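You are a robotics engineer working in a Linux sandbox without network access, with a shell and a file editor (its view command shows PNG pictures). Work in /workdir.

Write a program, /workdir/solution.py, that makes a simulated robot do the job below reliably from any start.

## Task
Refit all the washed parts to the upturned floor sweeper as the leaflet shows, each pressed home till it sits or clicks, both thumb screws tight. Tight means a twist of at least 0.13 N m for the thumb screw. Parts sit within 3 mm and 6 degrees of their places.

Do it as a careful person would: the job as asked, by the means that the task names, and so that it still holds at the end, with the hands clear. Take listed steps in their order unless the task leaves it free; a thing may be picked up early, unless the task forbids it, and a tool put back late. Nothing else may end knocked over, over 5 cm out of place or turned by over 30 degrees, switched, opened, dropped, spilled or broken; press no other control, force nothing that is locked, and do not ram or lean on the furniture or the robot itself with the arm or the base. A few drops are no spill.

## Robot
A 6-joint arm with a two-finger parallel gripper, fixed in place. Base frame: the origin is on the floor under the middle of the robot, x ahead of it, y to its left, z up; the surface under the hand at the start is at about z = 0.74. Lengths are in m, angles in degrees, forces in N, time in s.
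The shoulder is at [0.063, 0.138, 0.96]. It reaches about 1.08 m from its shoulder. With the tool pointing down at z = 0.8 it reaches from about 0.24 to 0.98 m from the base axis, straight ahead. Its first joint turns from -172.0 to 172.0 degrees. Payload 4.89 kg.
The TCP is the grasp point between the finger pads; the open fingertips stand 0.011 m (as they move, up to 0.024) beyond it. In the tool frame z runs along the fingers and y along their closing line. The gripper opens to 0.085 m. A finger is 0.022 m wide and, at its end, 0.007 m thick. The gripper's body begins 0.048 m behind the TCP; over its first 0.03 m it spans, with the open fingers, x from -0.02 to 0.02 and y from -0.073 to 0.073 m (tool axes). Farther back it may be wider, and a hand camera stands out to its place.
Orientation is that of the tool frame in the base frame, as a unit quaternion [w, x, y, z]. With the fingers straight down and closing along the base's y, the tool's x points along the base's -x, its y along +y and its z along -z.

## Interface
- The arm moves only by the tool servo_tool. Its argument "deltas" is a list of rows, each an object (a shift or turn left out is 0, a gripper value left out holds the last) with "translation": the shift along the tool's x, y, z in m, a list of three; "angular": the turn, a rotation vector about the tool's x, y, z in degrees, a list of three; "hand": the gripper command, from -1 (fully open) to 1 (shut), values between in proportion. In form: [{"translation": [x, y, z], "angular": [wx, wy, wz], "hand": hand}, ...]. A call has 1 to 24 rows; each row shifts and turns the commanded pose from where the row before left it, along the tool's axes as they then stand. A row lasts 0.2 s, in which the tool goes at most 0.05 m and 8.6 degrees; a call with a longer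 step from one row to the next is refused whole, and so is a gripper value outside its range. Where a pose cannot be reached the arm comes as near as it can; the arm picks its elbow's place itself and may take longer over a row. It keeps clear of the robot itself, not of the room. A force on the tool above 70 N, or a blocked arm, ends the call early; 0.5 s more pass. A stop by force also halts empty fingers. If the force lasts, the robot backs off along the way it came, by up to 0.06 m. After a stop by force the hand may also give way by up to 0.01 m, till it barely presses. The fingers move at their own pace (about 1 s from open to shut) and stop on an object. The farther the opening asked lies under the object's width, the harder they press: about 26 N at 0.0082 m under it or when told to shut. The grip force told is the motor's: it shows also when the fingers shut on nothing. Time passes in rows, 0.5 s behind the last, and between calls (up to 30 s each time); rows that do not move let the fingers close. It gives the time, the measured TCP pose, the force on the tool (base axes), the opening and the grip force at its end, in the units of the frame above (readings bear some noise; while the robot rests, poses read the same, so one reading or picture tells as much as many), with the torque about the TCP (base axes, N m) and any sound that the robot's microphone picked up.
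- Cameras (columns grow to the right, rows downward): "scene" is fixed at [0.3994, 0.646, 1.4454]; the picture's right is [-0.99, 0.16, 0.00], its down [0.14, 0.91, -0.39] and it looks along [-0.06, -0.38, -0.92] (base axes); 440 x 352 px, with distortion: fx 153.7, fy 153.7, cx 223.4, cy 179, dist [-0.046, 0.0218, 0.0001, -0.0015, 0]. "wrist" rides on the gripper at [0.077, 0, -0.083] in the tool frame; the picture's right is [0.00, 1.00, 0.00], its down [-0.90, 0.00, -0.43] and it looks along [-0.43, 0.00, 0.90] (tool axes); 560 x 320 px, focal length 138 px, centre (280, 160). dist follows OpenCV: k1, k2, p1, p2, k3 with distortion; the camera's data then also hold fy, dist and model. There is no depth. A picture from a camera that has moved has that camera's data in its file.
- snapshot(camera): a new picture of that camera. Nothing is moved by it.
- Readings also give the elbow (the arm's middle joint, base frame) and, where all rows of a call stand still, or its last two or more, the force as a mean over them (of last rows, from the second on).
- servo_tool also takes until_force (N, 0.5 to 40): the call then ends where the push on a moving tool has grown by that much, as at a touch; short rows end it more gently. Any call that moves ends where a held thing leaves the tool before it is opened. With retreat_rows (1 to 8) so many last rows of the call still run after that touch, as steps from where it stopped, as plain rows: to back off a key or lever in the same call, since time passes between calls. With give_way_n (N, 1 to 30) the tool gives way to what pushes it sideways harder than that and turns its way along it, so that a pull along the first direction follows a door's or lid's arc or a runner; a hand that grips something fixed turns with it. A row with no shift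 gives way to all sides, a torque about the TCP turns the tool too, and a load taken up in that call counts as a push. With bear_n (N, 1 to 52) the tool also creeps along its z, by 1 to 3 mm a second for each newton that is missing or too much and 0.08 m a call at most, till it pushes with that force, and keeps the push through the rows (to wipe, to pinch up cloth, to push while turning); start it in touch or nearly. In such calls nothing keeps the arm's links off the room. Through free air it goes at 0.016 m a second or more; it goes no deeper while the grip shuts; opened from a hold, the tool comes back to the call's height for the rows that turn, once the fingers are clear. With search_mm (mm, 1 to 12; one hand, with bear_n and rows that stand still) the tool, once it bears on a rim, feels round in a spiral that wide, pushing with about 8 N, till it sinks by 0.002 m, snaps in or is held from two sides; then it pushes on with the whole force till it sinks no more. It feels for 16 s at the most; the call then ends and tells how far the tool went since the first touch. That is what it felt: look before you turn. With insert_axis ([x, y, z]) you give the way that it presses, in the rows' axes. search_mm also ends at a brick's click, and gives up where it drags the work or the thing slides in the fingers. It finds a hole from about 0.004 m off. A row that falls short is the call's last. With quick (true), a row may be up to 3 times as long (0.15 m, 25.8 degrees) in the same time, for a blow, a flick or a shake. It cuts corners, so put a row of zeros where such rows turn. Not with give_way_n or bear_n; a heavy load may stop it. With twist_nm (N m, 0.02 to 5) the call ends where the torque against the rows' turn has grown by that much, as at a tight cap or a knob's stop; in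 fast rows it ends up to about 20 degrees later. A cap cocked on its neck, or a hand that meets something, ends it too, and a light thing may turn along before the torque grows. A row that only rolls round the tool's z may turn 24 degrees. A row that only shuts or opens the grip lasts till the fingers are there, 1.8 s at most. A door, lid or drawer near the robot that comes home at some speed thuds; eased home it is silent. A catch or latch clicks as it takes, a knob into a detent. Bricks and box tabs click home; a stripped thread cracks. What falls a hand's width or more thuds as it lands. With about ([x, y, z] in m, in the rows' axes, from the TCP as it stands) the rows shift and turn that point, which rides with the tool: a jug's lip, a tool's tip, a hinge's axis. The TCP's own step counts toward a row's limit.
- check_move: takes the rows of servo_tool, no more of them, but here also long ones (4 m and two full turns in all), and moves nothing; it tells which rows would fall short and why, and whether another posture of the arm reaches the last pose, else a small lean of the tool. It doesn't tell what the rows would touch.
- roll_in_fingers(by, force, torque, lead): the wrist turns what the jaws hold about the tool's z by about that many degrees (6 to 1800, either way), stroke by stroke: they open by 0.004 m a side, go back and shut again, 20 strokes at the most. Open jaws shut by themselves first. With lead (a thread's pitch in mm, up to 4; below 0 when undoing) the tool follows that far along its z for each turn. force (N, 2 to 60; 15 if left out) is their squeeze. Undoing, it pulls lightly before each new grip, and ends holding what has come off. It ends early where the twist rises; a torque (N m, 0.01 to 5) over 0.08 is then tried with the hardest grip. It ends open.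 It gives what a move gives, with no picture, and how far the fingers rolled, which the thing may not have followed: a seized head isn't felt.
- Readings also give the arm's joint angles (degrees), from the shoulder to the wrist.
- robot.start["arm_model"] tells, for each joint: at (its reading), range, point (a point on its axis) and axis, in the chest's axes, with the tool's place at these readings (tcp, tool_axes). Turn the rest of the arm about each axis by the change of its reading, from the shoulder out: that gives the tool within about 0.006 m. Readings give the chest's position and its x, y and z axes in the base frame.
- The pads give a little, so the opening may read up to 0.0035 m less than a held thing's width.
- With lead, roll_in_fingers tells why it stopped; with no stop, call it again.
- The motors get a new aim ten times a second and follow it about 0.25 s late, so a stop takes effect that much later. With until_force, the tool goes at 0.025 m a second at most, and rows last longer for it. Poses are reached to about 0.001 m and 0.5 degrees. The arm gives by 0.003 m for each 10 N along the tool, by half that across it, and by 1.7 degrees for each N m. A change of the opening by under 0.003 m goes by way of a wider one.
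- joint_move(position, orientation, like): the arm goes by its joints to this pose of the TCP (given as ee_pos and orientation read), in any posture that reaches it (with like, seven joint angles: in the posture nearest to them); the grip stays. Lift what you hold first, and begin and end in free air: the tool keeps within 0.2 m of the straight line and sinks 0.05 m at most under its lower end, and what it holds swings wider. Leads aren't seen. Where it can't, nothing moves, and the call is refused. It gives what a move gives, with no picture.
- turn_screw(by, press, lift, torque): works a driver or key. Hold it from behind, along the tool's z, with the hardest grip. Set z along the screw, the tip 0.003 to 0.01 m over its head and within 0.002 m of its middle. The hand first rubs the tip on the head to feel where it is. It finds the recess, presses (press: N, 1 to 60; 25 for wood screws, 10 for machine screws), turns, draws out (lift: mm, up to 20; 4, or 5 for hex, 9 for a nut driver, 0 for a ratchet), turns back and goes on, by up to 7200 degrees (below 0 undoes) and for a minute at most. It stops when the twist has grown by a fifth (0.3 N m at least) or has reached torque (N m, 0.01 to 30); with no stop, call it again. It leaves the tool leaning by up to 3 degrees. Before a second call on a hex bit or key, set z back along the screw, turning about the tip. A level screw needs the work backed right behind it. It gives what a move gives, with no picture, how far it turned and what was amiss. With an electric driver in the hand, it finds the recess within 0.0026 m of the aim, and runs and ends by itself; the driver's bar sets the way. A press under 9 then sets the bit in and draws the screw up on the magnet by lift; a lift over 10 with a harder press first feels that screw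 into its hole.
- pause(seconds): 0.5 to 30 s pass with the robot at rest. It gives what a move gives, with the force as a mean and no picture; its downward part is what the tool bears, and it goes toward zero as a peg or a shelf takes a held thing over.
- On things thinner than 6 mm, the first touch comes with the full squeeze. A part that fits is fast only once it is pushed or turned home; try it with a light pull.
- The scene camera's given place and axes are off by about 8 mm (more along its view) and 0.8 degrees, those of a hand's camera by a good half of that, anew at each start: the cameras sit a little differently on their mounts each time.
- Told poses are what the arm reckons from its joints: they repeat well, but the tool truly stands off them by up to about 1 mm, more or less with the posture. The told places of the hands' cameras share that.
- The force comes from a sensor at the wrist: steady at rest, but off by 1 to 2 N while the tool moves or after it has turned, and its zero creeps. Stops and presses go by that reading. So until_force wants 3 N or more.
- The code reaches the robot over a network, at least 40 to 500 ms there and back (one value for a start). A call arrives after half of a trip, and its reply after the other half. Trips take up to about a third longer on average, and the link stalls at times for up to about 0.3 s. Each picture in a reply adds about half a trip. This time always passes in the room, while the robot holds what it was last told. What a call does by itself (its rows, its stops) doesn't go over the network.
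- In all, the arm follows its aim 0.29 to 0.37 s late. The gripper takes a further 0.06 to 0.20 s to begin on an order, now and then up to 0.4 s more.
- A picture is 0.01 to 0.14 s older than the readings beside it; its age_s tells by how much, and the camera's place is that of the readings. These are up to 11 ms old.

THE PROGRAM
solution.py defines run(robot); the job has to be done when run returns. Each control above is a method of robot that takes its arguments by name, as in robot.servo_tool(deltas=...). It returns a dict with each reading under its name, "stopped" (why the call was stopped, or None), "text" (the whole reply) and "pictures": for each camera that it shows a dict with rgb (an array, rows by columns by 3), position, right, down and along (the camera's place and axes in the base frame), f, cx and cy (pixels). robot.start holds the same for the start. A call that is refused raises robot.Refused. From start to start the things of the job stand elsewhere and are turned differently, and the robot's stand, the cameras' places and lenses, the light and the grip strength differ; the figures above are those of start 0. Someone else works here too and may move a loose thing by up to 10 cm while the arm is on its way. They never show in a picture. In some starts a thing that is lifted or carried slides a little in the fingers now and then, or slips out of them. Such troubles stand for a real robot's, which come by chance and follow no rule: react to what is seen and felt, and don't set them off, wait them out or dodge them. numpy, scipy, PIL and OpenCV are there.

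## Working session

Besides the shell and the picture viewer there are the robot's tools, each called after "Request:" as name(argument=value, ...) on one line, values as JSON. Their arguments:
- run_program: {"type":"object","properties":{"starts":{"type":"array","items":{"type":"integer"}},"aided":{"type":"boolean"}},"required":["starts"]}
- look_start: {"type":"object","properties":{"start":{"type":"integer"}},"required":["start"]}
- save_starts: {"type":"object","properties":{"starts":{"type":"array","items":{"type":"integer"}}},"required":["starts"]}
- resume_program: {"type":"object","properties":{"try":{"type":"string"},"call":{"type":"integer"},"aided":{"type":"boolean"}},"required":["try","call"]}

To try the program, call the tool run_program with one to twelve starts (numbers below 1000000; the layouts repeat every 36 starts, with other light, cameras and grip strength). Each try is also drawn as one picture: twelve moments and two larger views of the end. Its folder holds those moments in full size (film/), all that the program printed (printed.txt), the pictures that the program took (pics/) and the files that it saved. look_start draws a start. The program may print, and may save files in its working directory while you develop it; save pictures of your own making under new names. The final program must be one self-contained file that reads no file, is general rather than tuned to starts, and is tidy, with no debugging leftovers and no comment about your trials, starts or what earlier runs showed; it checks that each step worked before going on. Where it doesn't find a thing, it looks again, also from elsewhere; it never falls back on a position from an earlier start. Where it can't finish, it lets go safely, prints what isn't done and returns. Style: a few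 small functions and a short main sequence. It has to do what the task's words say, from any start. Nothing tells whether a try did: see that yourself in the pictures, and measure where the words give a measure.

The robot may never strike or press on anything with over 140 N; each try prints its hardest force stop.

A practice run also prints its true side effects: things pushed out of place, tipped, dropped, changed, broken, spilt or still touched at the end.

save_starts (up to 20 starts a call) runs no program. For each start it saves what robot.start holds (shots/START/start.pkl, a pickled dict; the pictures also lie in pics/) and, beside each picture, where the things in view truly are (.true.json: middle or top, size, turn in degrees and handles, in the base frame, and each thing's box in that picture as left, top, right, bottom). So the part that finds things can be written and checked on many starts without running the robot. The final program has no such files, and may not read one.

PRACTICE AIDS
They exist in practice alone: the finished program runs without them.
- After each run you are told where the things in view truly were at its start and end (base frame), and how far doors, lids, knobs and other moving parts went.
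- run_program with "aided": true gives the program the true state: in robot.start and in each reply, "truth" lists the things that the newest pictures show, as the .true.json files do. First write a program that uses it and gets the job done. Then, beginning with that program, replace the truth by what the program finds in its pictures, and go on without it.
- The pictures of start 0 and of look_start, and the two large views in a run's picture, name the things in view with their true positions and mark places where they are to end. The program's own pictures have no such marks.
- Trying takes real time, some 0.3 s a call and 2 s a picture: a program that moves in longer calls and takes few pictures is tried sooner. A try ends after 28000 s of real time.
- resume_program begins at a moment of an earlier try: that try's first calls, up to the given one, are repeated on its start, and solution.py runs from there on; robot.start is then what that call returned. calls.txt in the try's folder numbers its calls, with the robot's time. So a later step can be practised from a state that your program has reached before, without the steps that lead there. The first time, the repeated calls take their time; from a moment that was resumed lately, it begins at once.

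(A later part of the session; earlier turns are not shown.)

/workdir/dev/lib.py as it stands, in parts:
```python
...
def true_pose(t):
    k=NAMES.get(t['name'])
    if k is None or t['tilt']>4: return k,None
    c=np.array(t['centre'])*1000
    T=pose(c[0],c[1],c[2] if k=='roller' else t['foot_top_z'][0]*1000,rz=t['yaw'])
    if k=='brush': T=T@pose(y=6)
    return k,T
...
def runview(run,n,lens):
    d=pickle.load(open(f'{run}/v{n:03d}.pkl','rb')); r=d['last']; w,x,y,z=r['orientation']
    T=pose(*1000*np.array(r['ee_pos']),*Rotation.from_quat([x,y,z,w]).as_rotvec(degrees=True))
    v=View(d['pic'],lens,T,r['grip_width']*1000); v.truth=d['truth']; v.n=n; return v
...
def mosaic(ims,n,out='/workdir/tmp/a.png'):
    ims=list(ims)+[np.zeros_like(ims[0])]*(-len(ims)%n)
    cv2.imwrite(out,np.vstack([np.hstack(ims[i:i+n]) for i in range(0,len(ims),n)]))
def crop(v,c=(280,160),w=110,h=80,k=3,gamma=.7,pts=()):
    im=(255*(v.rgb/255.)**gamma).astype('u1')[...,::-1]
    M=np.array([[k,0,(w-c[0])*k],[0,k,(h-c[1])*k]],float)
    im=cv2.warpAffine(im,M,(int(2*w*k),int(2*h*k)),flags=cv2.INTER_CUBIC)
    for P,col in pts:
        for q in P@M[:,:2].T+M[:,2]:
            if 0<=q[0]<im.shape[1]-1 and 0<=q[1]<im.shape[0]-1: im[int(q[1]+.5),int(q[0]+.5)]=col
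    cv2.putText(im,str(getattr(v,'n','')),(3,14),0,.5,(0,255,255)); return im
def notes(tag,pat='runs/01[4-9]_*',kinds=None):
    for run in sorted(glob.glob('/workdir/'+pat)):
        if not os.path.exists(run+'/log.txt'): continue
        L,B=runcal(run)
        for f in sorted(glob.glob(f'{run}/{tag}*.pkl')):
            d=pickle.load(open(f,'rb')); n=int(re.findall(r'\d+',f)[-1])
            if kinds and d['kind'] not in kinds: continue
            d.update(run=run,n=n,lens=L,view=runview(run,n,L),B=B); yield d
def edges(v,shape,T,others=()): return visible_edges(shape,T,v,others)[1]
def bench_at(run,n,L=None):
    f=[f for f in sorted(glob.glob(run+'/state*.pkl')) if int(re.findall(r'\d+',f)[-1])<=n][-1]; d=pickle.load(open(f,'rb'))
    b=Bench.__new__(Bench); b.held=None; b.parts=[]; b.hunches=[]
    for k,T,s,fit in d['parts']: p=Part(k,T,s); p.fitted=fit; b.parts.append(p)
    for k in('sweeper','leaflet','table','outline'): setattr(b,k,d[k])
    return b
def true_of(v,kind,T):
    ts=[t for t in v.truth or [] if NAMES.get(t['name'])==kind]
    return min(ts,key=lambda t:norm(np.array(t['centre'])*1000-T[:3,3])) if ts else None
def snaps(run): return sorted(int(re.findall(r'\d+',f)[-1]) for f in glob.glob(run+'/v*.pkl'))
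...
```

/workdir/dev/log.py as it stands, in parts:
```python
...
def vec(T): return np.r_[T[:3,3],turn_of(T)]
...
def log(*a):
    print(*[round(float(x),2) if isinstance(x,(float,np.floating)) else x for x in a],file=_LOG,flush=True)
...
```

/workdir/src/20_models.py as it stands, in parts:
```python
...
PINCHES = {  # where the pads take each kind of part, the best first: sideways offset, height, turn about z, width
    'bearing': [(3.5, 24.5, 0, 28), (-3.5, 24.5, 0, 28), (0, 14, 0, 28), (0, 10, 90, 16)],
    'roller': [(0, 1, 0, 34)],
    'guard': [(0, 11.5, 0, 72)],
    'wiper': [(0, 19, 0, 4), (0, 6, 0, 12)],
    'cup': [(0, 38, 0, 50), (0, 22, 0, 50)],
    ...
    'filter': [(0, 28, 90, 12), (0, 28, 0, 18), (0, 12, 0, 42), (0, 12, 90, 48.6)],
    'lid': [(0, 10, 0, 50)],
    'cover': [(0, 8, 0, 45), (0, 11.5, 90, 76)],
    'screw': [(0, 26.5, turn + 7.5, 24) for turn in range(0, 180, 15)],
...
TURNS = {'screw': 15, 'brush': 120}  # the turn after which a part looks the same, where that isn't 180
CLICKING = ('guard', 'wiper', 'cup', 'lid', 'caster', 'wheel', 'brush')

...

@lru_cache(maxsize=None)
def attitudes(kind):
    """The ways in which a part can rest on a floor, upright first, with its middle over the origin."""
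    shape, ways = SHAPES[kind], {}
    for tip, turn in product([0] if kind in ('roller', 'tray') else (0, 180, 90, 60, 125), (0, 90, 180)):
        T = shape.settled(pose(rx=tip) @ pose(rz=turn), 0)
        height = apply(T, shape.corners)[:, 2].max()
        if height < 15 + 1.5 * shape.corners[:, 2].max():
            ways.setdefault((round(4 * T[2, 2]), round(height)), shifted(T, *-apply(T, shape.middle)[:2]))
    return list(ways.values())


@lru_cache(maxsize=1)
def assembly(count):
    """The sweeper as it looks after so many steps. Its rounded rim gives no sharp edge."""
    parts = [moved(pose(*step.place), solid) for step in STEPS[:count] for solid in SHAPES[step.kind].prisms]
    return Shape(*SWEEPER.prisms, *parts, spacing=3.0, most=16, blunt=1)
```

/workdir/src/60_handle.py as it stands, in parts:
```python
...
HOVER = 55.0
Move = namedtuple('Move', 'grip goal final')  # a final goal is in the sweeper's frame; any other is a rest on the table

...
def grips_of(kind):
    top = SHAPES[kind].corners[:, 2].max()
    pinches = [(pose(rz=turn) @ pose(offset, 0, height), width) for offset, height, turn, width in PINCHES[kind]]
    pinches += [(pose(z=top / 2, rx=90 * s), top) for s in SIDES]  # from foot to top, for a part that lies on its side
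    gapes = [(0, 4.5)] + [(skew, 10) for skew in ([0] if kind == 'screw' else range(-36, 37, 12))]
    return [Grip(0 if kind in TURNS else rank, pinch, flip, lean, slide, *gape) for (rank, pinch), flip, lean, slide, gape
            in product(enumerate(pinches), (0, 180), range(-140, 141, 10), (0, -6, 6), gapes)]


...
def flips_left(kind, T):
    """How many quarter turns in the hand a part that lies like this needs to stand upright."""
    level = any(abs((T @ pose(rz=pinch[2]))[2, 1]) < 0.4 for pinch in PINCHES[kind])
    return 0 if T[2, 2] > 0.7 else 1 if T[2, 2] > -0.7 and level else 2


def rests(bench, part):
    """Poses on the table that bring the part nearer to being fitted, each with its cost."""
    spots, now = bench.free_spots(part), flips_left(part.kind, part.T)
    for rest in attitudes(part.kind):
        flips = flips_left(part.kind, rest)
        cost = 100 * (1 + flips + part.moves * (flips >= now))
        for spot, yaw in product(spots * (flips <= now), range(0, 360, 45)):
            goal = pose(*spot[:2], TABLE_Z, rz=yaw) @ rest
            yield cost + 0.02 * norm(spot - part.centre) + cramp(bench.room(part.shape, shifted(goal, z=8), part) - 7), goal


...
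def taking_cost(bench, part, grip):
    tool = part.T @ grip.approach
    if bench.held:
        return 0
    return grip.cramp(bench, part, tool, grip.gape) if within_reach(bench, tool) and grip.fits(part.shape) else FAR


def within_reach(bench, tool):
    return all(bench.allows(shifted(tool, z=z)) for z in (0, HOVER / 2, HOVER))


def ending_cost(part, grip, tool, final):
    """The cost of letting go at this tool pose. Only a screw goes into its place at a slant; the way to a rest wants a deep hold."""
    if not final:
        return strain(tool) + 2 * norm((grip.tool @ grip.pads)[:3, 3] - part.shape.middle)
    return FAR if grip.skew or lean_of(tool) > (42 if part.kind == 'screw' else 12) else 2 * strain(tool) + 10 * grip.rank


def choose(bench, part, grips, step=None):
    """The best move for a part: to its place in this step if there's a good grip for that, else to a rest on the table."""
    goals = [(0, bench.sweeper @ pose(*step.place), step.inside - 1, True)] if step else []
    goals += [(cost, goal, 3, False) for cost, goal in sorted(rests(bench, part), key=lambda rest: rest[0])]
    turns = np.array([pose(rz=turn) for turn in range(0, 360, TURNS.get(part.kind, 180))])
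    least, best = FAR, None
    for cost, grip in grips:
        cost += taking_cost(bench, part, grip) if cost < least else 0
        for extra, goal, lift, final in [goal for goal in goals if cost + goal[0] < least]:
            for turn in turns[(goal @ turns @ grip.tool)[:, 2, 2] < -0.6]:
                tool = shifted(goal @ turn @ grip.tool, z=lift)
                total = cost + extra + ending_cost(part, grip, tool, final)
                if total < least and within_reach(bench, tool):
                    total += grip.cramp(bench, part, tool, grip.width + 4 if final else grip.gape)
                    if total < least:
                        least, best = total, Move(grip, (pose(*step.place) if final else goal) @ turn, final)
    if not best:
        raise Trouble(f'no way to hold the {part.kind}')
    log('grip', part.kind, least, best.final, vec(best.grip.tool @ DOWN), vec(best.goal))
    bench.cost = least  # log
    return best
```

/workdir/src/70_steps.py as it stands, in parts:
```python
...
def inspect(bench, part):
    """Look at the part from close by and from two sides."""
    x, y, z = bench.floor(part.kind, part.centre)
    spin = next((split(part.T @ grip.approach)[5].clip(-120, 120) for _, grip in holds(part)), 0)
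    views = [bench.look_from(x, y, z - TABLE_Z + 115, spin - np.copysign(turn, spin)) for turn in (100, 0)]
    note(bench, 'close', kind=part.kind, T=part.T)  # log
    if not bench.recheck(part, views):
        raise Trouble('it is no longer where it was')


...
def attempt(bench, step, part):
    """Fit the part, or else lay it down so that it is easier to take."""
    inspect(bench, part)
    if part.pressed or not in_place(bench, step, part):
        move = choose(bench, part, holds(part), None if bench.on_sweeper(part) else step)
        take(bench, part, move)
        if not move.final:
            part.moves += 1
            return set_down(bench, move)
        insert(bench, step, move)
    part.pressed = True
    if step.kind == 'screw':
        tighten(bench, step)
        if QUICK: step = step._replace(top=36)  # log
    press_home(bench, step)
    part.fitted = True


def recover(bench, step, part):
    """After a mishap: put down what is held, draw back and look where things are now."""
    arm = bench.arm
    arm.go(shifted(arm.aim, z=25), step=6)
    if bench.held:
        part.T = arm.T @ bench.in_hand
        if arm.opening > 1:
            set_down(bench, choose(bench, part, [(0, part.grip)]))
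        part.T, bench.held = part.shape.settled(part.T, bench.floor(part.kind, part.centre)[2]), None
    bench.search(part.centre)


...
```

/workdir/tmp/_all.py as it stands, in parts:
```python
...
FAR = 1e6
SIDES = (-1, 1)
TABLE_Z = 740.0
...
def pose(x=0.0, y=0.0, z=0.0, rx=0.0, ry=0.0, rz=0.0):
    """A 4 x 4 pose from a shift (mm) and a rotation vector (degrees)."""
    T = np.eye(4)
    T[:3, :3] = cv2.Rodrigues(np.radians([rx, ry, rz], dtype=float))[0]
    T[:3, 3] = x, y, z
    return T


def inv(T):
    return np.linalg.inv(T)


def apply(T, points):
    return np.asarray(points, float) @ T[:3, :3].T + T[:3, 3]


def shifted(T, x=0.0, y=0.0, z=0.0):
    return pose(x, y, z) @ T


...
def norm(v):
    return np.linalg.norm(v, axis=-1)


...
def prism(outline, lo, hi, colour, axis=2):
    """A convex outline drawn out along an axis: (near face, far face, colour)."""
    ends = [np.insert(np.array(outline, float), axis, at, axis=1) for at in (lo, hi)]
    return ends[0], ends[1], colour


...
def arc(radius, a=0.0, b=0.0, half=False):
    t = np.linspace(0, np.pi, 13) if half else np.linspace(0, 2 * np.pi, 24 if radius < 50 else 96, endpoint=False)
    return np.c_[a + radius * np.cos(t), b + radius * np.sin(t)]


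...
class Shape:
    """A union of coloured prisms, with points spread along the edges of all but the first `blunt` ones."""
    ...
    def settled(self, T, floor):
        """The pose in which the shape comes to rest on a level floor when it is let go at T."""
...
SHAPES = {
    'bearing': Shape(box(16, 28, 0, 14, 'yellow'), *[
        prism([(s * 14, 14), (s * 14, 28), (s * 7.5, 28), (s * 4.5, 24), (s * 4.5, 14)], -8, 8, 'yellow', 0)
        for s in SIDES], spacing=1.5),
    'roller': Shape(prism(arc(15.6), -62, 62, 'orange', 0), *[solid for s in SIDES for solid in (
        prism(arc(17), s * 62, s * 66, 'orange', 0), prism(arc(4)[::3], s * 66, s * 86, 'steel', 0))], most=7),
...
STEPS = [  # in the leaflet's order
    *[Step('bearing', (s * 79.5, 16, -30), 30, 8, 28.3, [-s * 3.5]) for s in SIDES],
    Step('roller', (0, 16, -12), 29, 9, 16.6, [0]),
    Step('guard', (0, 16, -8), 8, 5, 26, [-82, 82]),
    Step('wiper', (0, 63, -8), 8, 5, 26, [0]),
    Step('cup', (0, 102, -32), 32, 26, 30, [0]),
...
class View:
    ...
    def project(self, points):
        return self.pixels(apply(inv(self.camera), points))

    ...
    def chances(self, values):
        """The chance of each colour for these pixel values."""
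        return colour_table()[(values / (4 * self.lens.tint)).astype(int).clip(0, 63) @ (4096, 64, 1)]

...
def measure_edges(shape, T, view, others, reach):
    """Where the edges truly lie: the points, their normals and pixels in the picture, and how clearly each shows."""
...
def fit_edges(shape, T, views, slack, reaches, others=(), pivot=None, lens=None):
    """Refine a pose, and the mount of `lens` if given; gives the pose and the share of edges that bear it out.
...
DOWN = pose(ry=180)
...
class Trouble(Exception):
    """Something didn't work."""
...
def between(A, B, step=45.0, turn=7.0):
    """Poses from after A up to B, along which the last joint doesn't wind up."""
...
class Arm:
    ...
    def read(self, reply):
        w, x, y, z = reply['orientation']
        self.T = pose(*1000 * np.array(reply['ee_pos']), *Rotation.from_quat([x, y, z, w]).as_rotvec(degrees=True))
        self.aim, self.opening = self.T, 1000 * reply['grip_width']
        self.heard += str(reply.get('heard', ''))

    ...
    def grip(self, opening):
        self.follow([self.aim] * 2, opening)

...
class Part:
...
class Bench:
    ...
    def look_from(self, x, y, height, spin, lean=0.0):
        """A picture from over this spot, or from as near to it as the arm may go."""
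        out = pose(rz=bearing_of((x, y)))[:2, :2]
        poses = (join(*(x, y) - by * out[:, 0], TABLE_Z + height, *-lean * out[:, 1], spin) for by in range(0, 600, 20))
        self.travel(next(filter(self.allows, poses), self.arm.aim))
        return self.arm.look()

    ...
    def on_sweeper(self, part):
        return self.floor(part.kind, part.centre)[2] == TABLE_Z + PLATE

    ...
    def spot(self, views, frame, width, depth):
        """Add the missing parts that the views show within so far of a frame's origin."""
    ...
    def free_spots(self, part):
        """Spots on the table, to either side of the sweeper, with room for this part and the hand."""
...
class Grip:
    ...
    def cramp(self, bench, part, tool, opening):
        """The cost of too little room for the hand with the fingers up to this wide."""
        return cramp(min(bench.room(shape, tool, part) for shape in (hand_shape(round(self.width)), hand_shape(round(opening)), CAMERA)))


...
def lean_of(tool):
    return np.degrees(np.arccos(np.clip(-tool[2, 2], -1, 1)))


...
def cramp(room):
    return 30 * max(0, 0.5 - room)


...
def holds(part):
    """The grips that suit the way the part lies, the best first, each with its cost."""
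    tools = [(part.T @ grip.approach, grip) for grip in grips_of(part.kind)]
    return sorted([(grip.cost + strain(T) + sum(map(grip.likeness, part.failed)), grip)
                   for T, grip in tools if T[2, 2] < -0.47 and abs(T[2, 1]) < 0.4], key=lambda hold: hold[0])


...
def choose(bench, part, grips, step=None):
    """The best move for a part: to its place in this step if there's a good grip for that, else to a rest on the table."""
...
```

```bash
cd /workdir && cat dev/t_hand.py; cat > dev/t_slide.py <<'E'
from dev.lib import *
n=0
for d in notes('aim','runs/0[1-9][0-9]_*'):
    if 'pads' not in d: continue
    k=d['kind']; t=true_of(d['view'],k,d['T'])
    if not t: continue
    n+=1; c=SHAPES[k].corners; mid=(c.min(0)+c.max(0))/2
    e=apply(inv(d['pads']),np.array(t['centre'])*1000)-apply(inv(d['pads'])@d['T'],mid); tilt=np.degrees(np.arccos(min(1,d['T'][2,2])))
    if k=='brush': e=err(Part(k,d['T']),[t])[0]
    if norm(e)>1.9 or abs(t['tilt']-tilt)>1.9 and k!='roller': print(d['run'][-11:],d['n'],k,e.round(1),'tilt',t['tilt'],round(tilt))
print(n)
E
./py dev/t_slide.py; ./lg runs/017_start23 | sed -n '/===== wheel/,/===== brush/p' | grep -v snap | cut -c1-150 | sed -n 8,26p
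```

```text
from dev.lib import *
for d in notes('aim',sys.argv[1]):
    v=d['view']; k=d['kind']; sh=SHAPES[k]; T=d['T']; pads=d['pads']; t0=time.time()
    R=fit_in_hand(sh,T,v,pads); s0=fit_edges(sh,R,[v],(.1,)*6,(1.5,))[1]
    out=[]
    for pert in (pose(3.5),pose(-5),pose(z=-3),pose(ry=6),pose(2,0,-2,ry=-10)):
        P=fit_in_hand(sh,pads@pert@inv(pads)@T,v,pads); out.append(vec(inv(R)@P)[[0,2,4]].round().astype(int))
    b=bench_at(d['run'],d['n']); B0=b.sweeper=d['B'] if 'B0' not in dir() else B0
    S,s1=fit_edges(assembly(sum(p.fitted for p in b.parts)),d['sweeper'],[v],(5, 5, 0.05, 0.01, 0.01, 2),(3,2,1.5),[(sh,R)])
    print(f'{k:8}{s0:.2f}',vec(inv(T)@R)[[0,2,4]].round(1),*out,f'| {s1:.2f}',vec(inv(B0)@S)[[0,1,5]].round(1))
014_start20 278 screw [-0.8  0.  -2. ] tilt 1 0
014_start20 347 brush [ 2.3  0.  -0.4] tilt 0 0
/015_start1 91 bearing [-0.9 -0.7 -0.4] tilt 180 0
/015_start1 112 roller [ 1.5  0.5 -3.5] tilt 5 0
/015_start1 157 roller [-0.4  0.3 -1.9] tilt 2 0
015_start11 65 bearing [ 0.2 -0.6 -0. ] tilt 4 0
015_start11 85 roller [-3.3 -0.2 -4.6] tilt 3 0
015_start11 296 screw [-0.1 -0.2 -1.2] tilt 4 0
015_start11 393 screw [-4.9 -2.4 -3.3] tilt 33 0
015_start11 395 screw [-1.1 -3.  -5.6] tilt 21 0
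015_start11 397 screw [ 3.2 -2.6 -7.1] tilt 17 0
015_start11 493 brush [0.5 0.  3.1] tilt 6 0
015_start12 168 cup [-2.8  0.5 -0.3] tilt 0 0
015_start12 198 battery [ 0.1 -0.5  2.2] tilt 3 0
015_start16 84 roller [ 0.4 -0.4 -3.8] tilt 3 0
015_start16 318 screw [-0.9 -0.3 -1.2] tilt 8 0
015_start16 380 wheel [0.7 0.9 3.5] tilt 0 0
015_start18 108 roller [-0.3 -0.7 -5. ] tilt 0 0
015_start18 185 battery [ 0.8 -0.1  0.5] tilt 3 1
015_start18 367 screw [ 0.6 -0.7 -1.6] tilt 8 0
015_start18 407 wheel [ 3.  -0.6 -3.4] tilt 3 0
015_start18 491 brush [2.1 0.  0.2] tilt 0 0
/015_start3 325 cover [-0.5 -0.   2.1] tilt 0 0
/015_start3 415 wheel [ 2.   0.6 -0.5] tilt 0 0
/015_start3 451 wheel [ 2.5  0.4 -0.6] tilt 0 0
/015_start3 469 brush [2. 0. 0.] tilt 0 0
/015_start5 103 guard [-0.8 -0.1  3. ] tilt 0 0
/015_start5 126 wiper [-1.4 -0.3 -3.4] tilt 7 0
/015_start5 163 battery [ 0.8 -0.4  0.5] tilt 5 0
/015_start5 183 filter [-3.3 -0.5  3.7] tilt 13 0
/015_start5 190 filter [1.3 0.5 3.6] tilt 17 0
/015_start5 197 filter [-2.7 -0.   3.2] tilt 16 0
/015_start5 246 filter [-1.9  1.3  6.1] tilt 12 0
/015_start5 253 filter [-1.7  0.6  5.7] tilt 10 0
/015_start5 260 filter [-2.2 -0.4  5.9] tilt 8 0
/015_start8 161 battery [-0.4 -0.2  4.1] tilt 1 0
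/015_start8 196 filter [-3.1 -0.  -0.1] tilt 0 0
/015_start8 232 lid [ 1.6  0.2 -1. ] tilt 2 0
/015_start8 252 cover [-0.  -0.1  4.5] tilt 0 0
/015_start8 272 screw [-1.4 -0.4 -1.9] tilt 5 0
/015_start8 323 caster [ 4.   0.1 -2.9] tilt 17 0
/016_start5 85 roller [ 1.9 -0.1  0.6] tilt 96 0
017_start19 377 brush [0.8 0.  2.6] tilt 8 0
017_start23 300 screw [-1.9 -0.1  0.3] tilt 1 0
017_start24 193 filter [1.8 0.7 0.3] tilt 0 0
017_start24 213 filter [-3.1  0.1  0.2] tilt 0 0
017_start24 301 screw [ 1.4 -0.6 -2.6] tilt 8 0
017_start24 465 brush [ 2.   0.  -0.4] tilt 0 0
017_start28 139 wiper [-2.  -0.1 -0.9] tilt 17 0
017_start28 141 wiper [ 1.6  0.5 -1.4] tilt 2 0
/017_start5 180 filter [-2.3 -0.   0.3] tilt 0 0
/017_start5 293 screw [-3.6  0.4  0.6] tilt 1 0
/017_start5 357 wheel [0.1 0.2 2.6] tilt 0 0
/017_start7 126 wiper [ 2.2 -0.2 -0.5] tilt 0 0
/017_start7 162 battery [1.9 0.1 0.5] tilt 0 0
/017_start7 280 screw [2.3 1.  2.8] tilt 0 0
/017_start7 336 wheel [ 0.9  1.2 -1.3] tilt 0 0
/017_start7 354 wheel [ 0.6  2.  -0.1] tilt 0 0
/017_start7 372 brush [ 2.1  0.  -0. ] tilt 0 0
/017_start8 86 roller [0.8 0.1 2.5] tilt 60 0
269
 #339 servo 2 p [711.1 258.8 783.3] F [-0.2 0.5 0.5] w 30.8 g 32.4 
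in hand -0.04 -0.15
 #340 servo 4 p [711.1 258.5 838.2] F [0.3 0.2 -1.5] w 30.8 g 32.9 
 #341 servo 23 p [397. 617. 860.6] F [-0.3 0.5 -0.5] w 30.8 g 32.8 
hand [0.5 0.49 0.56 0.46 0.46 0.3 0.49 0.49 0.44 0.25]
slid [-0.27 -1.24 -0. 0. -0. 0.12] TRUE [-0.5 0.6 29.7] yaw -0.3 tilt 0 foot 15
track 0.52 [0.13 0.09 -0. -0. 0. -0.02]
 #343 servo 2 p [397.1 617.4 849.3] F [-0.1 0.5 -0.8] w 30.8 g 32.7 
 #344 servo 9 {until_force: 5} p [397.7 617.7 844.5] F [1.7 1. -0.4] w 30.8 g 32.7 STOP6 
 #345 servo 7 {until_force: 8} p [398.1 618.6 843.] F [2.9 3.7 -2.5] w 30.8 g 33.1 STOP5 
end 17.0 off [-0.09 -0.56 25.89 -0.12 0.06 0.04]
 #346 servo 2 {bear_n: 9, search_mm: 2.5, insert_axis: [0.0, 0.0, 1.0]} p [391.4 619. 825.6] F [-4.5 -6.3 9.4] w 30.8 g 32.2 {the tool went since the 
off [5.12 4.6 8.47 0.92 -0.14 -0.72]
 #347 servo 2 p [391.1 619.3 825.7] F [-1.3 1.5 -0.5] w 35.2 g 0.1 {heard: pop}
 #348 servo 3 p [392. 619.8 866.6] F [0.1 0. -0.8] w 35.2 g 0.1 
 #349 servo 2 p [392. 619.9 866.6] F [0. -0.1 -0.8] w 0.0 g 24.1 
 #350 servo 2 p [399.1 619.2 885.2] F [-0.3 0.3 -0.4] w 0.0 g 24.2 
 #352 servo 2 p [399.2 619.4 886.7] F [0.2 0.2 0.1] w 0.0 g 24.2 
===== wheel [747.59 371.58 740. 0. 0. 10.98]
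```

```bash
cd /workdir && cat > dev/t_x.py <<'E'
from dev.lib import *
ims=[]
for d in notes('aim','runs/017_*',['screw']):
    v=d['view']; S=SHAPES['screw']; T=d['T']; t=true_of(v,'screw',T)
    P,s=fit_edges(S,T,[v],(1, 0.3, 0.05, 0.05, 0.05, 0.3),(4,3,2,1.5),pivot=d['pads'])
    print(d['run'][-8:],d['n'],round(s,2),apply(inv(d['pads']),np.array(t['centre'])*1000)-apply(inv(d['pads'])@T,(0,0,16)),t['tilt'],vec(inv(d['pads'])@P@inv(T)@d['pads'])[:3])
    ims.append(crop(v,v.project(apply(T,S.middle)),22,22,6,.8,[(edges(v,S,T),(0,255,255)),(edges(v,S,P),(0,255,0))]))
mosaic(ims,6)
E
./py dev/t_x.py
```

```text
7_start1 268 0.03 [-0.48 -0.61  0.1 ] 1 [ 0.17 -0.    0.  ]
7_start1 293 0.18 [-1.22 -0.01  0.7 ] 1 [0.23 0.01 0.  ]
_start19 268 0.16 [-0.02 -0.12  0.1 ] 2 [ 0.07 -0.01  0.  ]
_start19 294 0.23 [-0.19  0.12 -0.4 ] 1 [0.06 0.   0.  ]
_start23 275 0.23 [-0.98 -0.14 -0.6 ] 1 [-0.06 -0.02 -0.  ]
_start23 300 0.45 [-1.88 -0.09  0.29] 1 [-0.23 -0.01 -0.  ]
_start24 272 0.07 [0.22 0.82 0.19] 1 [0.04 0.   0.  ]
_start24 299 0.1 [ 1.13 -0.09 -0.01] 1 [-0.03  0.   -0.  ]
_start24 301 0.32 [ 1.44 -0.61 -2.64] 8 [0.05 0.01 0.  ]
_start24 351 0.2 [-0.1  -0.09  0.89] 2 [0.23 0.   0.  ]
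_start28 274 0.33 [-0.78 -0.26 -0.7 ] 0 [0.22 0.   0.  ]
_start28 299 0.12 [ 0.01 -0.15 -0.1 ] 0 [ 0.41 -0.    0.  ]
7_start5 260 0.09 [ 0.02  0.59 -0.5 ] 0 [0.1 0.  0. ]
7_start5 286 0.09 [-1.09  0.69  0.89] 1 [-0.09  0.   -0.  ]
7_start5 293 0.22 [-3.56  0.43  0.61] 1 [-0.04 -0.   -0.  ]
7_start7 255 0.28 [1.75 0.25 0.1 ] 0 [ 0.56 -0.    0.  ]
7_start7 280 0.14 [2.3  1.   2.81] 0 [0.08 0.   0.  ]
```

View /workdir/tmp/a.png

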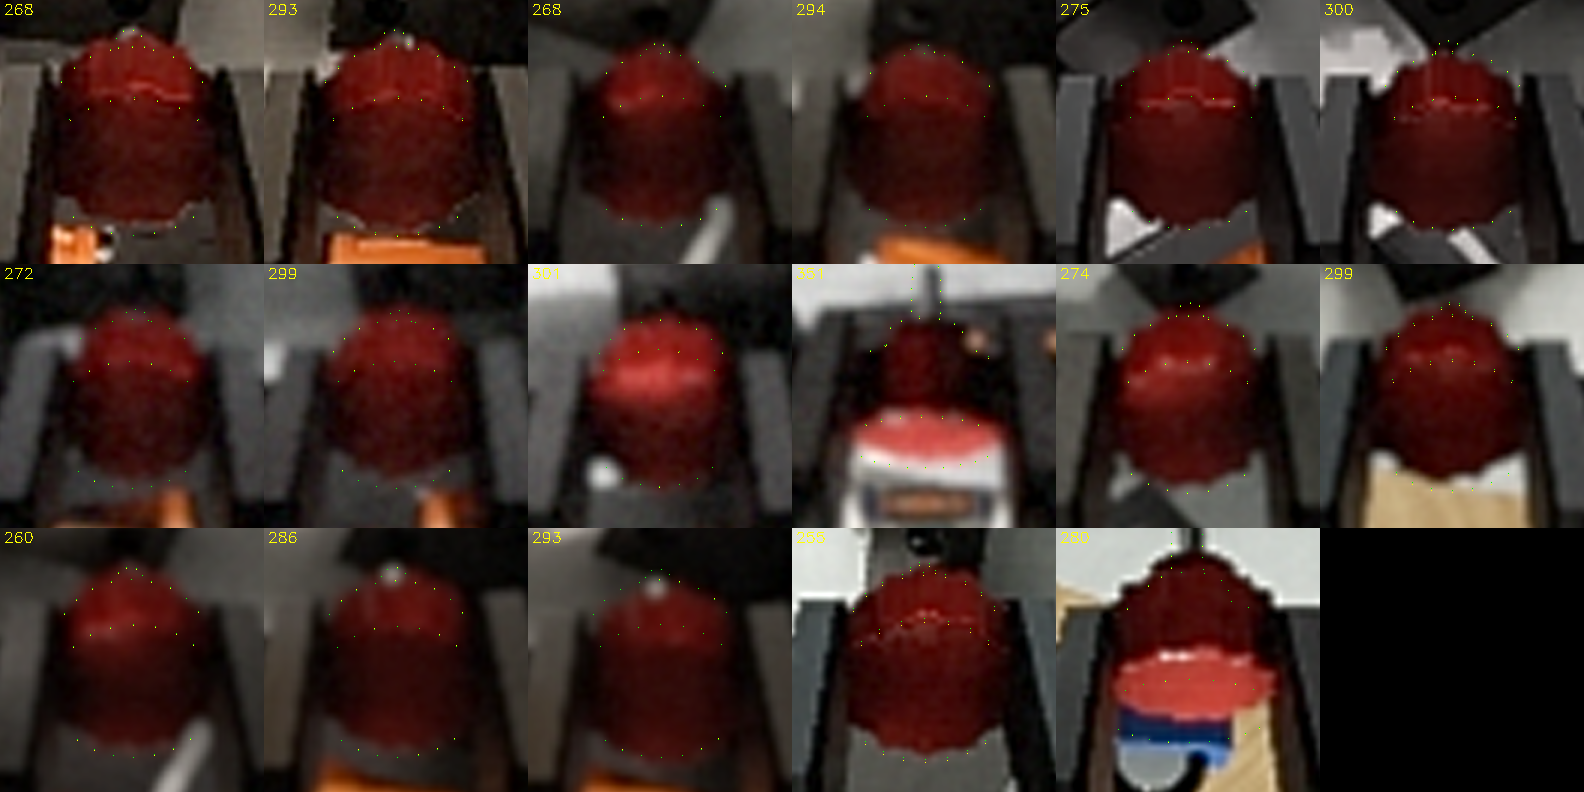

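```bash
cd /workdir && cat > dev/t_x.py <<'E'
from dev.lib import *
A=[d for d in notes('aim','runs/01[567]_*',['screw']) if true_of(d['view'],'screw',d['T'])['tilt']<3 and d['T'][2,2]>.999]
C=[]
for d in notes('close','runs/01[67]_*',['screw']):
    t=true_of(d['view'],'screw',d['T'])
    if t and t['tilt']<3: C.append((true_pose(t)[1],[runview(d['run'],m,d['lens']) for m in snaps(d['run']) if d['n']-3<=m<=d['n']]))
print(len(A),len(C))
for r,lo,hi in list(product((10.6,11,11.4,11.9),(20,21,22),(31.3,32)))[int(sys.argv[1])::2]:
    S=Shape(prism(arc(r), lo, hi, 'red'), prism(arc(6.5)[::2], 13, lo, 'red'), prism(arc(2.5)[::3], 0, 13, 'steel'))
    a=[fit_edges(S,d['T'],[d['view']],(2, 0.5, 0.5, 0.05, 0.05, 0.3),(4,3,2,1.5),pivot=d['pads'])[1] for d in A]
    c=[fit_edges(S,T,V,(5,5,.03,.03,.03,1),(4,2,1.5))[1] for T,V in C]
    print(r,lo,hi,f'{np.mean(a):.2f} {np.min(a):.2f} | {np.mean(c):.2f} {np.min(c):.2f}')
E
./two dev/t_x.py | sort
```

```text
10.6 20 31.3 0.20 0.03 | 0.47 0.41
10.6 20 32 0.19 0.05 | 0.45 0.36
10.6 21 31.3 0.20 0.00 | 0.46 0.34
10.6 21 32 0.18 0.03 | 0.45 0.35
10.6 22 31.3 0.17 0.00 | 0.46 0.33
10.6 22 32 0.16 0.03 | 0.46 0.36
11 20 31.3 0.22 0.06 | 0.51 0.40
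11 20 32 0.22 0.03 | 0.52 0.46
11 21 31.3 0.20 0.03 | 0.51 0.41
11 21 32 0.19 0.03 | 0.49 0.35
11 22 31.3 0.18 0.03 | 0.49 0.44
11 22 32 0.17 0.03 | 0.50 0.43
11.4 20 31.3 0.29 0.06 | 0.61 0.49
11.4 20 32 0.28 0.06 | 0.61 0.51
11.4 21 31.3 0.24 0.03 | 0.58 0.43
11.4 21 32 0.25 0.00 | 0.57 0.48
11.4 22 31.3 0.19 0.00 | 0.54 0.42
11.4 22 32 0.19 0.00 | 0.55 0.48
11.9 20 31.3 0.33 0.13 | 0.69 0.56
11.9 20 32 0.28 0.00 | 0.65 0.51
11.9 21 31.3 0.32 0.06 | 0.67 0.53
11.9 21 32 0.27 0.00 | 0.63 0.49
11.9 22 31.3 0.24 0.00 | 0.62 0.48
11.9 22 32 0.26 0.00 | 0.59 0.47
24 14
24 14
```

```bash
cd /workdir && cat > dev/t_x.py <<'E'
from dev.lib import *
ims=[]
for d in notes('aim','runs/017_*',['screw']):
    if d['n'] not in (268,299,260,255): continue
    v=d['view']; S=SHAPES['screw']; T=d['T']
    p,n,q,c=measure_edges(S,T,v,(),4); px=v.project(apply(T,p)); cen=px.mean(0)
    print(d['run'][-7:],len(p),(c>.15).sum(),np.round(c[::3],1),(norm(q-cen)-norm(px-cen))[::3].round(1), v.smooth[int(cen[1])+8,int(cen[0])],v.chances(v.smooth[int(cen[1])+8,int(cen[0])]))
    im=crop(v,cen,22,22,9,.6); M=lambda P:((P-cen+22)*9).round().astype(int)
    for a,b,k in zip(M(px),M(q),c): cv2.line(im,tuple(a),tuple(b),(0,255,0) if k>.15 else (255,100,0)); cv2.circle(im,tuple(a),2,(0,255,255),-1)
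    ims.append(im)
mosaic(ims,3)
E
./py dev/t_x.py | tr -s ' '
```

```text
_start1 29 17 [0.2 0.7 0.7 0.3 0.5 0.1 0.6 0.1 0. 0. ] [-2.2 1.2 2.1 1.7 1.9 -0.5 0.4 -1.7 -0.3 -0. ] [50.3 11.76 8.53] [0.01 0. 0.25 0.71 0.02 0. 0. 0. 0. 0. ]
start19 26 13 [0.2 0.4 0.1 0. 0.2 0.3 0.2 0. 0. ] [-0.5 -1. -1.4 -0.5 0.8 2.1 1.4 -1.7 3. ] [28.87 5.49 4.68] [0.11 0.01 0.21 0.66 0. 0. 0. 0. 0.01 0. ]
start24 26 16 [0.2 0.1 0.2 0.7 0.2 0.6 0.1 0.4 0. ] [-2.2 -1.9 -2. 2.1 2.6 1.6 -1. -0.5 3. ] [42.11 9.15 7.57] [0. 0. 0.16 0.82 0.01 0. 0. 0. 0. 0. ]
start28 27 21 [0.2 0.2 0.7 0.3 0.7 0.1 0.7 0.4 0. ] [-2.4 -1.4 0.9 2.7 1.2 -1.1 -1.6 -2.4 3.8] [38.72 3.5 2.49] [0. 0. 0.92 0.08 0. 0. 0. 0. 0. 0. ]
_start5 27 13 [0.3 0.2 0. 0.1 0.3 0.5 0. 0.2 0. ] [-2.2 -1.3 -1.3 1.8 2.6 1.5 1.2 -1.8 3.8] [25.61 4.24 3.15] [0.04 0. 0.29 0.65 0. 0. 0. 0. 0. 0. ]
_start7 27 22 [0.7 0.5 0.2 0.7 0.4 0.8 0.1 0.7 0. ] [-1.3 -1.1 1. 1. 2.1 0.4 1.1 -1.3 2.8] [44.51 2.86 2.41] [0. 0. 0.96 0.03 0. 0. 0. 0. 0. 0. ]
```

View /workdir/tmp/a.png

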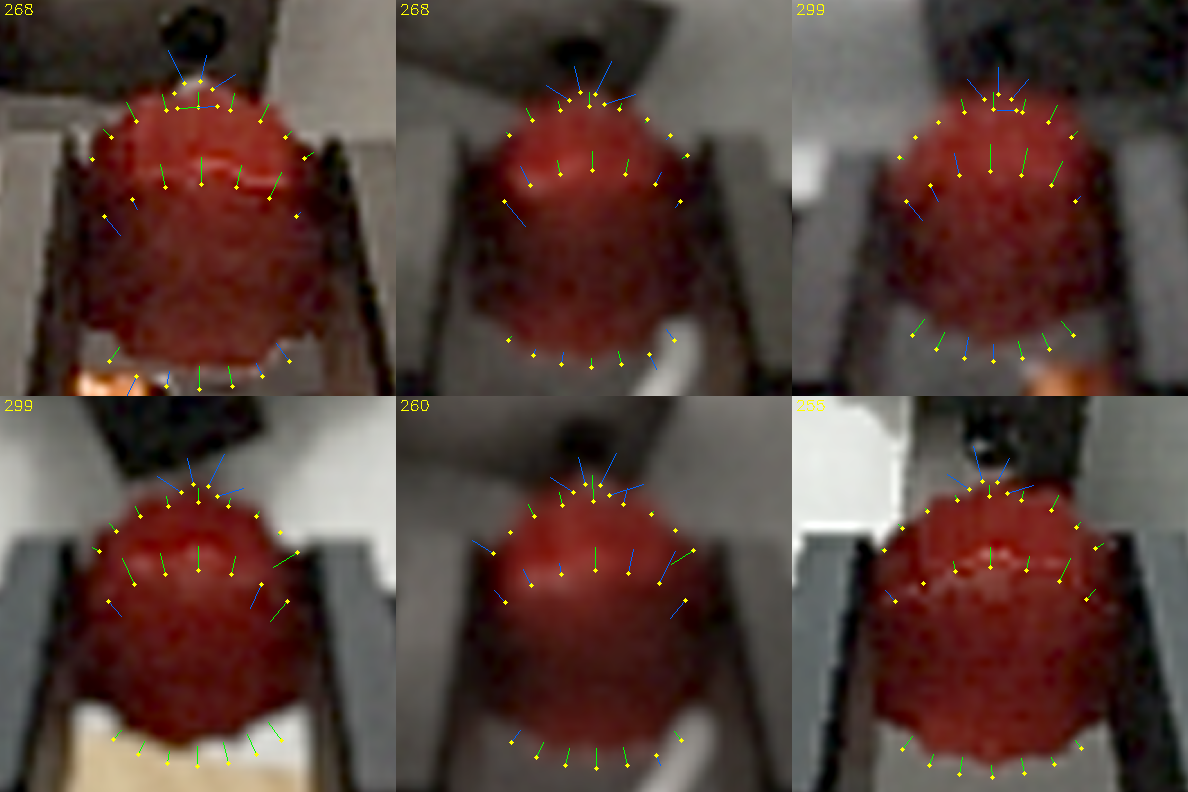

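```bash
cd /workdir && cp -r src tmp/src_017 && python3 - <<'E'
from dev.sub import *
between('20_models.py',"@lru_cache(maxsize=None)\ndef attitudes","@lru_cache(maxsize=1)",'''@lru_cache(maxsize=None)
def attitudes(kind, by_hand=False):
    """The ways in which a part can rest on a floor, upright first, with its middle over the origin.

    By hand it can also be stood on end, or on an edge from which it tips onto its foot.
    """
    shape, ways = SHAPES[kind], {}
    tips = [0] if kind in ('roller', 'tray') else (0, 180, 90, 60, 125)
    poses = [shape.settled(pose(rx=tip) @ pose(rz=turn), 0) for tip, turn in product(tips, (0, 90, 180))]
    for T in poses + [pose(ry=70)] * (by_hand and kind in FLAT):
        heights = apply(T, shape.corners)[:, 2]
        if by_hand or np.ptp(heights) < 15 + 1.5 * shape.corners[:, 2].max():
            ways.setdefault((round(4 * T[2, 2]), round(np.ptp(heights))), shifted(T, *-apply(T, shape.middle)[:2], -heights.min()))
    return list(ways.values())


''')
sub('20_models.py',"CLICKING =","FLAT = ('guard', 'lid', 'cover')\nCLICKING =")
sub('20_models.py',"'lid': [(0, 10, 0, 50)],","'lid': [(0, 10, 0, 50), (0, 0.5, 0, 50)],")
sub('20_models.py',"(0, 11.5, 90, 76)],","(0, 11.5, 90, 76), (0, 2.5, 0, 45)],")
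sub('60_handle.py',"""    top = SHAPES[kind].corners[:, 2].max()
""","""    top, lying = SHAPES[kind].corners[:, 2].max(), 103 if kind == 'wiper' else 90
""")
sub('60_handle.py',"rx=90 * s","rx=s * lying")
sub('60_handle.py',"in attitudes(part.kind):","in attitudes(part.kind, by_hand=True):")
sub('60_handle.py',"[:, 2, 2] < -0.6]","[:, 2, 2] < -0.47]")
sub('70_steps.py',"""    views = [bench.look_from(x, y, z - TABLE_Z + 115,""","""    height = max(z + 115, apply(part.T, part.shape.corners)[:, 2].max() + 40) - TABLE_Z
    views = [bench.look_from(x, y, height,""")
E
cat dev/t_att.py
```

```text
from dev.lib import *
def show(tag,b,me,V,t):
    k=me.kind; sh=me.shape; plan=b.plan(V,me); out=[]
    for s,T in plan.guesses(k,b.floor(k,me.centre),1):
        p=b.check(k,T,V,me); W=best_views(sh,p.T,V,b.fixtures()); l=likeness(sh,p.T,W,b.fixtures()); e,y,ti=err(p,[t])
        m=plan.match(sh,p.T,W[:3],[(0,0,0)],np.zeros((1,3)))[0][0]
        out.append(f"{'*' if abs(ti)<10 and norm(e)<7 else ''}{np.degrees(np.arccos(p.T[2,2].clip(-1,1))):.0f}°:{s:.0f}>{m:.0f} e{p.score-l:.2f} l{l:.2f}")
    print(tag,k,t['tilt'],' | '.join(out))
for d in notes('close','runs/015_*',['screw','bearing']):
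    v=d['view']; k=d['kind']; n=d['n']; run=d['run']; t=true_of(v,k,d['T'])
    if not t or (t['tilt']<20 and n%7): continue
    V=[runview(run,m,d['lens']) for m in snaps(run) if n-3<=m<n]+[v]
    b=bench_at(run,n); me=min([p for p in b.parts if p.kind==k and not p.fitted],key=lambda p:norm(p.T[:3,3]-d['T'][:3,3])); me.T=d['T']
    show(f'{run[-2:]}#{n}',b,me,V,t)
for d in surveys():
    for t in all_truth(d['views']):
        if t['name']=='thumb screw' and t['tilt']>20:
            b=Bench.__new__(Bench); b.sweeper=d['body']; b.leaflet=d['leaf']; b.parts=[]
            show(d['name'],b,Part('screw',pose(*np.array(t['centre'])*1000)),d['views'],t)
```

```bash
cd /workdir && cat > dev/t_right.py <<'E'
from dev.lib import *
b=bench_at('runs/017_start1',45); all_parts=list(b.parts); rng=np.random.default_rng(int(sys.argv[2]))
tl=lambda T:round(np.degrees(np.arccos(T[2,2].clip(-1,1))))
for k in (sys.argv[3:] or [k for k in SHAPES if k not in('tray','roller')])[int(sys.argv[1])::2]:
    me=[p for p in all_parts if p.kind==k][0]; T0=me.T
    for A in attitudes(k)[1:]:
        me.T=T0; spot=b.free_spots(me)[1]; me.T=pose(*spot[:2],740,rz=rng.uniform(0,360))@A; me.moves=0; out=[]; t=time.time()
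        for i in range(5):
            try: m=choose(b,me,holds(me),[s for s in STEPS if s.kind==k][0])
            except Trouble as e: out.append(str(e)); break
            if m.final: out.append(f'final {b.cost:.0f}'); break
            ta=me.T@m.grip.approach; tb=shifted(m.goal@m.grip.tool,z=3)
            out.append(f'>{tl(m.goal)}/h{np.ptp(apply(m.goal,me.shape.corners)[:,2]):.0f} ({b.cost:.0f} w{m.grip.width:.0f} l{lean_of(ta):.0f},{lean_of(tb):.0f} cr{m.grip.cramp(b,me,ta,m.grip.gape):.0f},{m.grip.cramp(b,me,tb,m.grip.gape):.0f})')
            me.T=me.shape.settled(m.goal,740); me.moves+=1
        print(k,f'{tl(A)}/h{np.ptp(apply(A,me.shape.corners)[:,2]):.0f}',*out,f'{time.time()-t:.0f}s',flush=True)
    me.T=T0
E
./two dev/t_right.py 0
```

```text
bearing 180/h28 >90/h28 (298 w16 l50,40 cr0,0) >90/h28 (303 w28 l0,0 cr0,0) >0/h28 (196 w16 l40,50 cr0,0) final 0 13s
bearing 90/h28 >90/h28 (203 w28 l0,0 cr0,0) >90/h28 (303 w28 l0,0 cr0,0) >0/h28 (306 w16 l32,60 cr0,0) final 0 15s
bearing 90/h16 >0/h28 (199 w28 l50,40 cr0,0) final 0 6s
wiper 180/h26 >97/h118 (290 w12 l40,43 cr0,0) >0/h26 (211 w12 l47,50 cr0,0) final 0 4s
wiper 103/h14 >103/h14 (330 w26 l0,0 cr20,0) >97/h118 (412 w26 l30,59 cr74,0) >0/h26 (211 w12 l47,50 cr0,0) final 0 8s
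battery 180/h37 >90/h37 (291 w68 l40,50 cr0,0) >0/h37 (191 w68 l40,50 cr0,0) final 0 10s
battery 90/h37 >0/h37 (193 w68 l50,40 cr0,0) final 0 5s
battery 90/h68 >0/h37 (192 w37 l40,50 cr0,0) final 0 3s
lid 180/h13 >90/h110 (303 w50 l40,50 cr0,0) >0/h13 (197 w50 l40,50 cr0,0) final 0 4s
screw 180/h32 >90/h24 (356 w24 l60,30 cr55,0) >90/h24 (305 w24 l0,0 cr0,0) >0/h32 (197 w24 l30,60 cr0,0) final 0 13s
screw 90/h24 >0/h32 (195 w24 l30,60 cr0,0) final 0 3s
screw 65/h26 final 75 2s
wheel 173/h62 >90/h31 (331 w75 l50,40 cr0,0) >0/h58 (191 w75 l40,50 cr0,0) final 0 7s
wheel 90/h75 >0/h58 (192 w31 l40,50 cr0,0) final 0 3s
wheel 90/h31 >0/h58 (191 w75 l30,60 cr0,0) final 0 3s
wheel 132/h76 >90/h75 (388 w31 l47,0 cr0,0) >0/h58 (194 w31 l30,60 cr0,0) final 0 3s
guard 180/h26 >90/h192 (297 w72 l40,50 cr0,0) >0/h26 (199 w72 l50,40 cr0,0) final 0 3s
cup 180/h44 no way to hold the cup 1s
cup 90/h50 >90/h50 (311 w44 l0,0 cr0,0) >90/h110 (320 w44 l30,60 cr0,0) >0/h44 (233 w50 l40,50 cr0,0) final 0 6s
filter 180/h35 >127/h45 (256 w49 l40,13 cr0,0) >127/h45 (309 w49 l3,3 cr0,0) >127/h45 (409 w49 l3,3 cr0,0) >127/h45 (509 w49 l3,3 cr0,0) >127/h45 (609 w49 l3,3 cr0,0) 10s
filter 90/h42 >0/h35 (192 w49 l40,50 cr0,0) final 0 7s
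filter 90/h49 >0/h35 (192 w42 l40,50 cr0,0) final 0 4s
filter 127/h45 >127/h45 (209 w49 l3,3 cr0,0) >127/h45 (309 w49 l3,3 cr0,0) >127/h45 (409 w49 l3,3 cr0,0) >127/h45 (509 w49 l3,3 cr0,0) >127/h45 (609 w49 l3,3 cr0,0) 11s
filter 139/h46 >90/h49 (251 w42 l29,20 cr0,0) >0/h35 (192 w42 l40,50 cr0,0) final 0 7s
cover 180/h15 >70/h140 (369 w45 l50,60 cr0,0) final 0 3s
caster 112/h37 >112/h37 (208 w30 l2,2 cr0,0) >0/h42 (195 w30 l40,50 cr0,0) final 0 7s
caster 90/h30 >0/h42 (195 w30 l30,60 cr0,0) final 0 4s
brush 180/h22 >180/h22 (395 w24 l40,40 cr0,0) >180/h22 (495 w24 l40,40 cr0,0) >66/h50 (568 w24 l60,54 cr0,166) final 76 9s
```

```bash
cd /workdir && python3 - <<'E'
from dev.sub import *
sub('20_models.py',"""    for T in poses + [pose(ry=70)] * (by_hand and kind in FLAT):
        heights = apply(T, shape.corners)[:, 2]
        if by_hand or np.ptp(heights) < 15 + 1.5 * shape.corners[:, 2].max():
""","""    if by_hand and kind in FLAT:
        poses = [T for T in poses if abs(T[2, 2]) > 0.9] + [pose(ry=s * 68) @ pose(rz=-PINCHES[kind][0][2]) for s in SIDES]
    for T in poses:
        heights = apply(T, shape.corners)[:, 2]
        if by_hand or np.ptp(heights) < 15 + 1.5 * shape.corners[:, 2].max():
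""")
sub('20_models.py',"By hand it can also be stood on end, or on an edge from which it tips onto its foot.","By hand it can also be stood on end or, if it's flat, on an edge from which it tips onto its foot.")
sub('20_models.py',"('guard', 'lid', 'cover')","('guard', 'lid', 'cover', 'brush')")
sub('60_handle.py',"1 if T[2, 2] > -0.7 and level","1 if T[2, 2] > -0.4 and level")
sub('60_handle.py',"'grip goal final')","'cost grip goal final')")
between('60_handle.py',"def choose(",None,'''def onward_cost(bench, part, rest, step):
    """By how much the move after this rest is harder than it should be."""
    now, part.T = part.T, part.shape.settled(rest, TABLE_Z)
    part.moves += 1
    cost = best_move(bench, part, holds(part), step, False).cost - (20, 220, 320)[flips_left(part.kind, part.T)]
    part.T, part.moves = now, part.moves - 1
    return np.clip(cost, 0, 250)


def best_move(bench, part, grips, step, foresight=True):
    """The best move for a part: to its place in this step if there's a good grip for that, else to a rest on the table."""
    goals = [] if bench.held or bench.on_sweeper(part) else [(0, bench.sweeper @ pose(*step.place), step.inside - 1, True)]
    goals += [(cost, goal, 3, False) for cost, goal in sorted(rests(bench, part), key=lambda rest: rest[0])]
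    turns = np.array([pose(rz=turn) for turn in range(0, 360, TURNS.get(part.kind, 180))])
    onward = lru_cache(None)(lambda n: onward_cost(bench, part, goals[n][1], step) if foresight and not goals[n][3] else 0)
    best = Move(FAR, None, None, False)
    for cost, grip in grips:
        cost += taking_cost(bench, part, grip) if cost < best.cost else 0
        for n, (extra, goal, lift, final) in enumerate(goal for goal in goals if cost + goal[0] < best.cost):
            for turn in turns[(goal @ turns @ grip.tool)[:, 2, 2] < -0.47]:
                tool = shifted(goal @ turn @ grip.tool, z=lift)
                total = cost + extra + ending_cost(part, grip, tool, final)
                if total < best.cost and within_reach(bench, tool):
                    total += grip.cramp(bench, part, tool, grip.width + 4 if final else grip.gape)
                    if total < best.cost and total + onward(n) < best.cost:
                        best = Move(total + onward(n), grip, (pose(*step.place) if final else goal) @ turn, final)
    return best


def choose(bench, part, step):
    move = best_move(bench, part, [(0, part.grip)] if bench.held else holds(part), step, not bench.held)
    if not move.grip:
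        raise Trouble('there is no way to hold it')
    log('grip', part.kind, move.cost, move.final, vec(move.grip.tool @ DOWN), vec(move.goal))
    return move
''')
sub('70_steps.py',"choose(bench, part, holds(part), None if bench.on_sweeper(part) else step)","choose(bench, part, step)")
sub('70_steps.py',"choose(bench, part, [(0, part.grip)])","choose(bench, part, step)")
s=open('dev/t_right.py').read().replace("choose(b,me,holds(me),","choose(b,me,").replace('b.cost','m.cost'); open('dev/t_right.py','w').write(s)
E
cat dev/t_plan.py | grep -n "choose\|cost"; ./two dev/t_right.py 0
```

```text
36:                try: m=choose(b,p,holds(p),step)
38:                if b.cost>35: out.append(f'{p.kind}:{b.cost:.0f}{"" if m.final else "R"} l{lean_of(p.T@m.grip.tool):.0f} g{m.grip.cost} cr{taking_cost(b,p,m.grip):.0f}{rt(b,p,m)}')
bearing 180/h28 >90/h28 (298 w16 l50,40 cr0,0) >0/h28 (196 w16 l50,40 cr0,0) final 0 54s
bearing 90/h28 >90/h28 (203 w28 l0,0 cr0,0) >0/h28 (196 w16 l50,40 cr0,0) final 0 43s
bearing 90/h16 >0/h28 (199 w28 l50,40 cr0,0) final 0 12s
wiper 180/h26 >97/h118 (290 w12 l40,43 cr0,0) >0/h26 (211 w12 l47,50 cr0,0) final 0 8s
wiper 103/h14 >97/h118 (412 w26 l30,59 cr74,0) >0/h26 (211 w12 l47,50 cr0,0) final 0 48s
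battery 180/h37 >90/h37 (291 w68 l40,50 cr0,0) >0/h37 (191 w68 l40,50 cr0,0) final 0 25s
battery 90/h37 >0/h37 (193 w68 l50,40 cr0,0) final 0 30s
battery 90/h68 >0/h37 (192 w37 l40,50 cr0,0) final 0 21s
lid 180/h13 >180/h13 (398 w50 l40,40 cr0,0) >68/h105 (326 w50 l60,52 cr1,0) final 0 28s
screw 180/h32 >90/h24 (356 w24 l60,30 cr55,0) final 136 122s
screw 90/h24 >0/h32 (195 w24 l30,60 cr0,0) final 0 8s
screw 65/h26 final 75 7s
wheel 173/h62 >90/h31 (331 w75 l50,40 cr0,0) >0/h58 (191 w75 l40,50 cr0,0) final 0 27s
wheel 90/h75 >0/h58 (192 w31 l40,50 cr0,0) final 0 9s
wheel 90/h31 >0/h58 (191 w75 l30,60 cr0,0) final 0 6s
wheel 132/h76 >90/h75 (388 w31 l47,0 cr0,0) >0/h58 (194 w31 l30,60 cr0,0) final 0 15s
guard 180/h26 >180/h26 (554 w72 l40,40 cr0,0) >180/h26 (737 w72 l40,40 cr0,0) >180/h26 (837 w72 l40,40 cr0,0) >180/h26 (937 w72 l40,40 cr0,0) >180/h26 (1037 w72 l40,40 cr0,0) 84s
cup 180/h44 there is no way to hold it 1s
cup 90/h50 >90/h50 (311 w44 l0,0 cr0,0) >90/h110 (320 w44 l30,60 cr0,0) >0/h44 (233 w50 l40,50 cr0,0) final 0 22s
filter 180/h35 >90/h42 (292 w49 l40,50 cr0,0) >0/h35 (192 w49 l50,40 cr0,0) final 0 37s
filter 90/h42 >0/h35 (192 w49 l40,50 cr0,0) final 0 9s
filter 90/h49 >0/h35 (192 w42 l40,50 cr0,0) final 0 8s
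filter 127/h45 >90/h42 (239 w49 l17,20 cr0,0) >0/h35 (192 w49 l40,50 cr0,0) final 0 18s
filter 139/h46 >90/h49 (251 w42 l29,20 cr0,0) >0/h35 (192 w42 l40,50 cr0,0) final 0 14s
cover 180/h15 >180/h15 (470 w45 l40,40 cr0,0) >68/h139 (399 w45 l60,52 cr0,0) final 0 83s
caster 112/h37 >112/h37 (208 w30 l2,2 cr0,0) >0/h42 (195 w30 l40,50 cr0,0) final 0 26s
caster 90/h30 >0/h42 (195 w30 l30,60 cr0,0) final 0 25s
brush 180/h22 >68/h51 (399 w24 l60,52 cr0,0) final 76 37s
```

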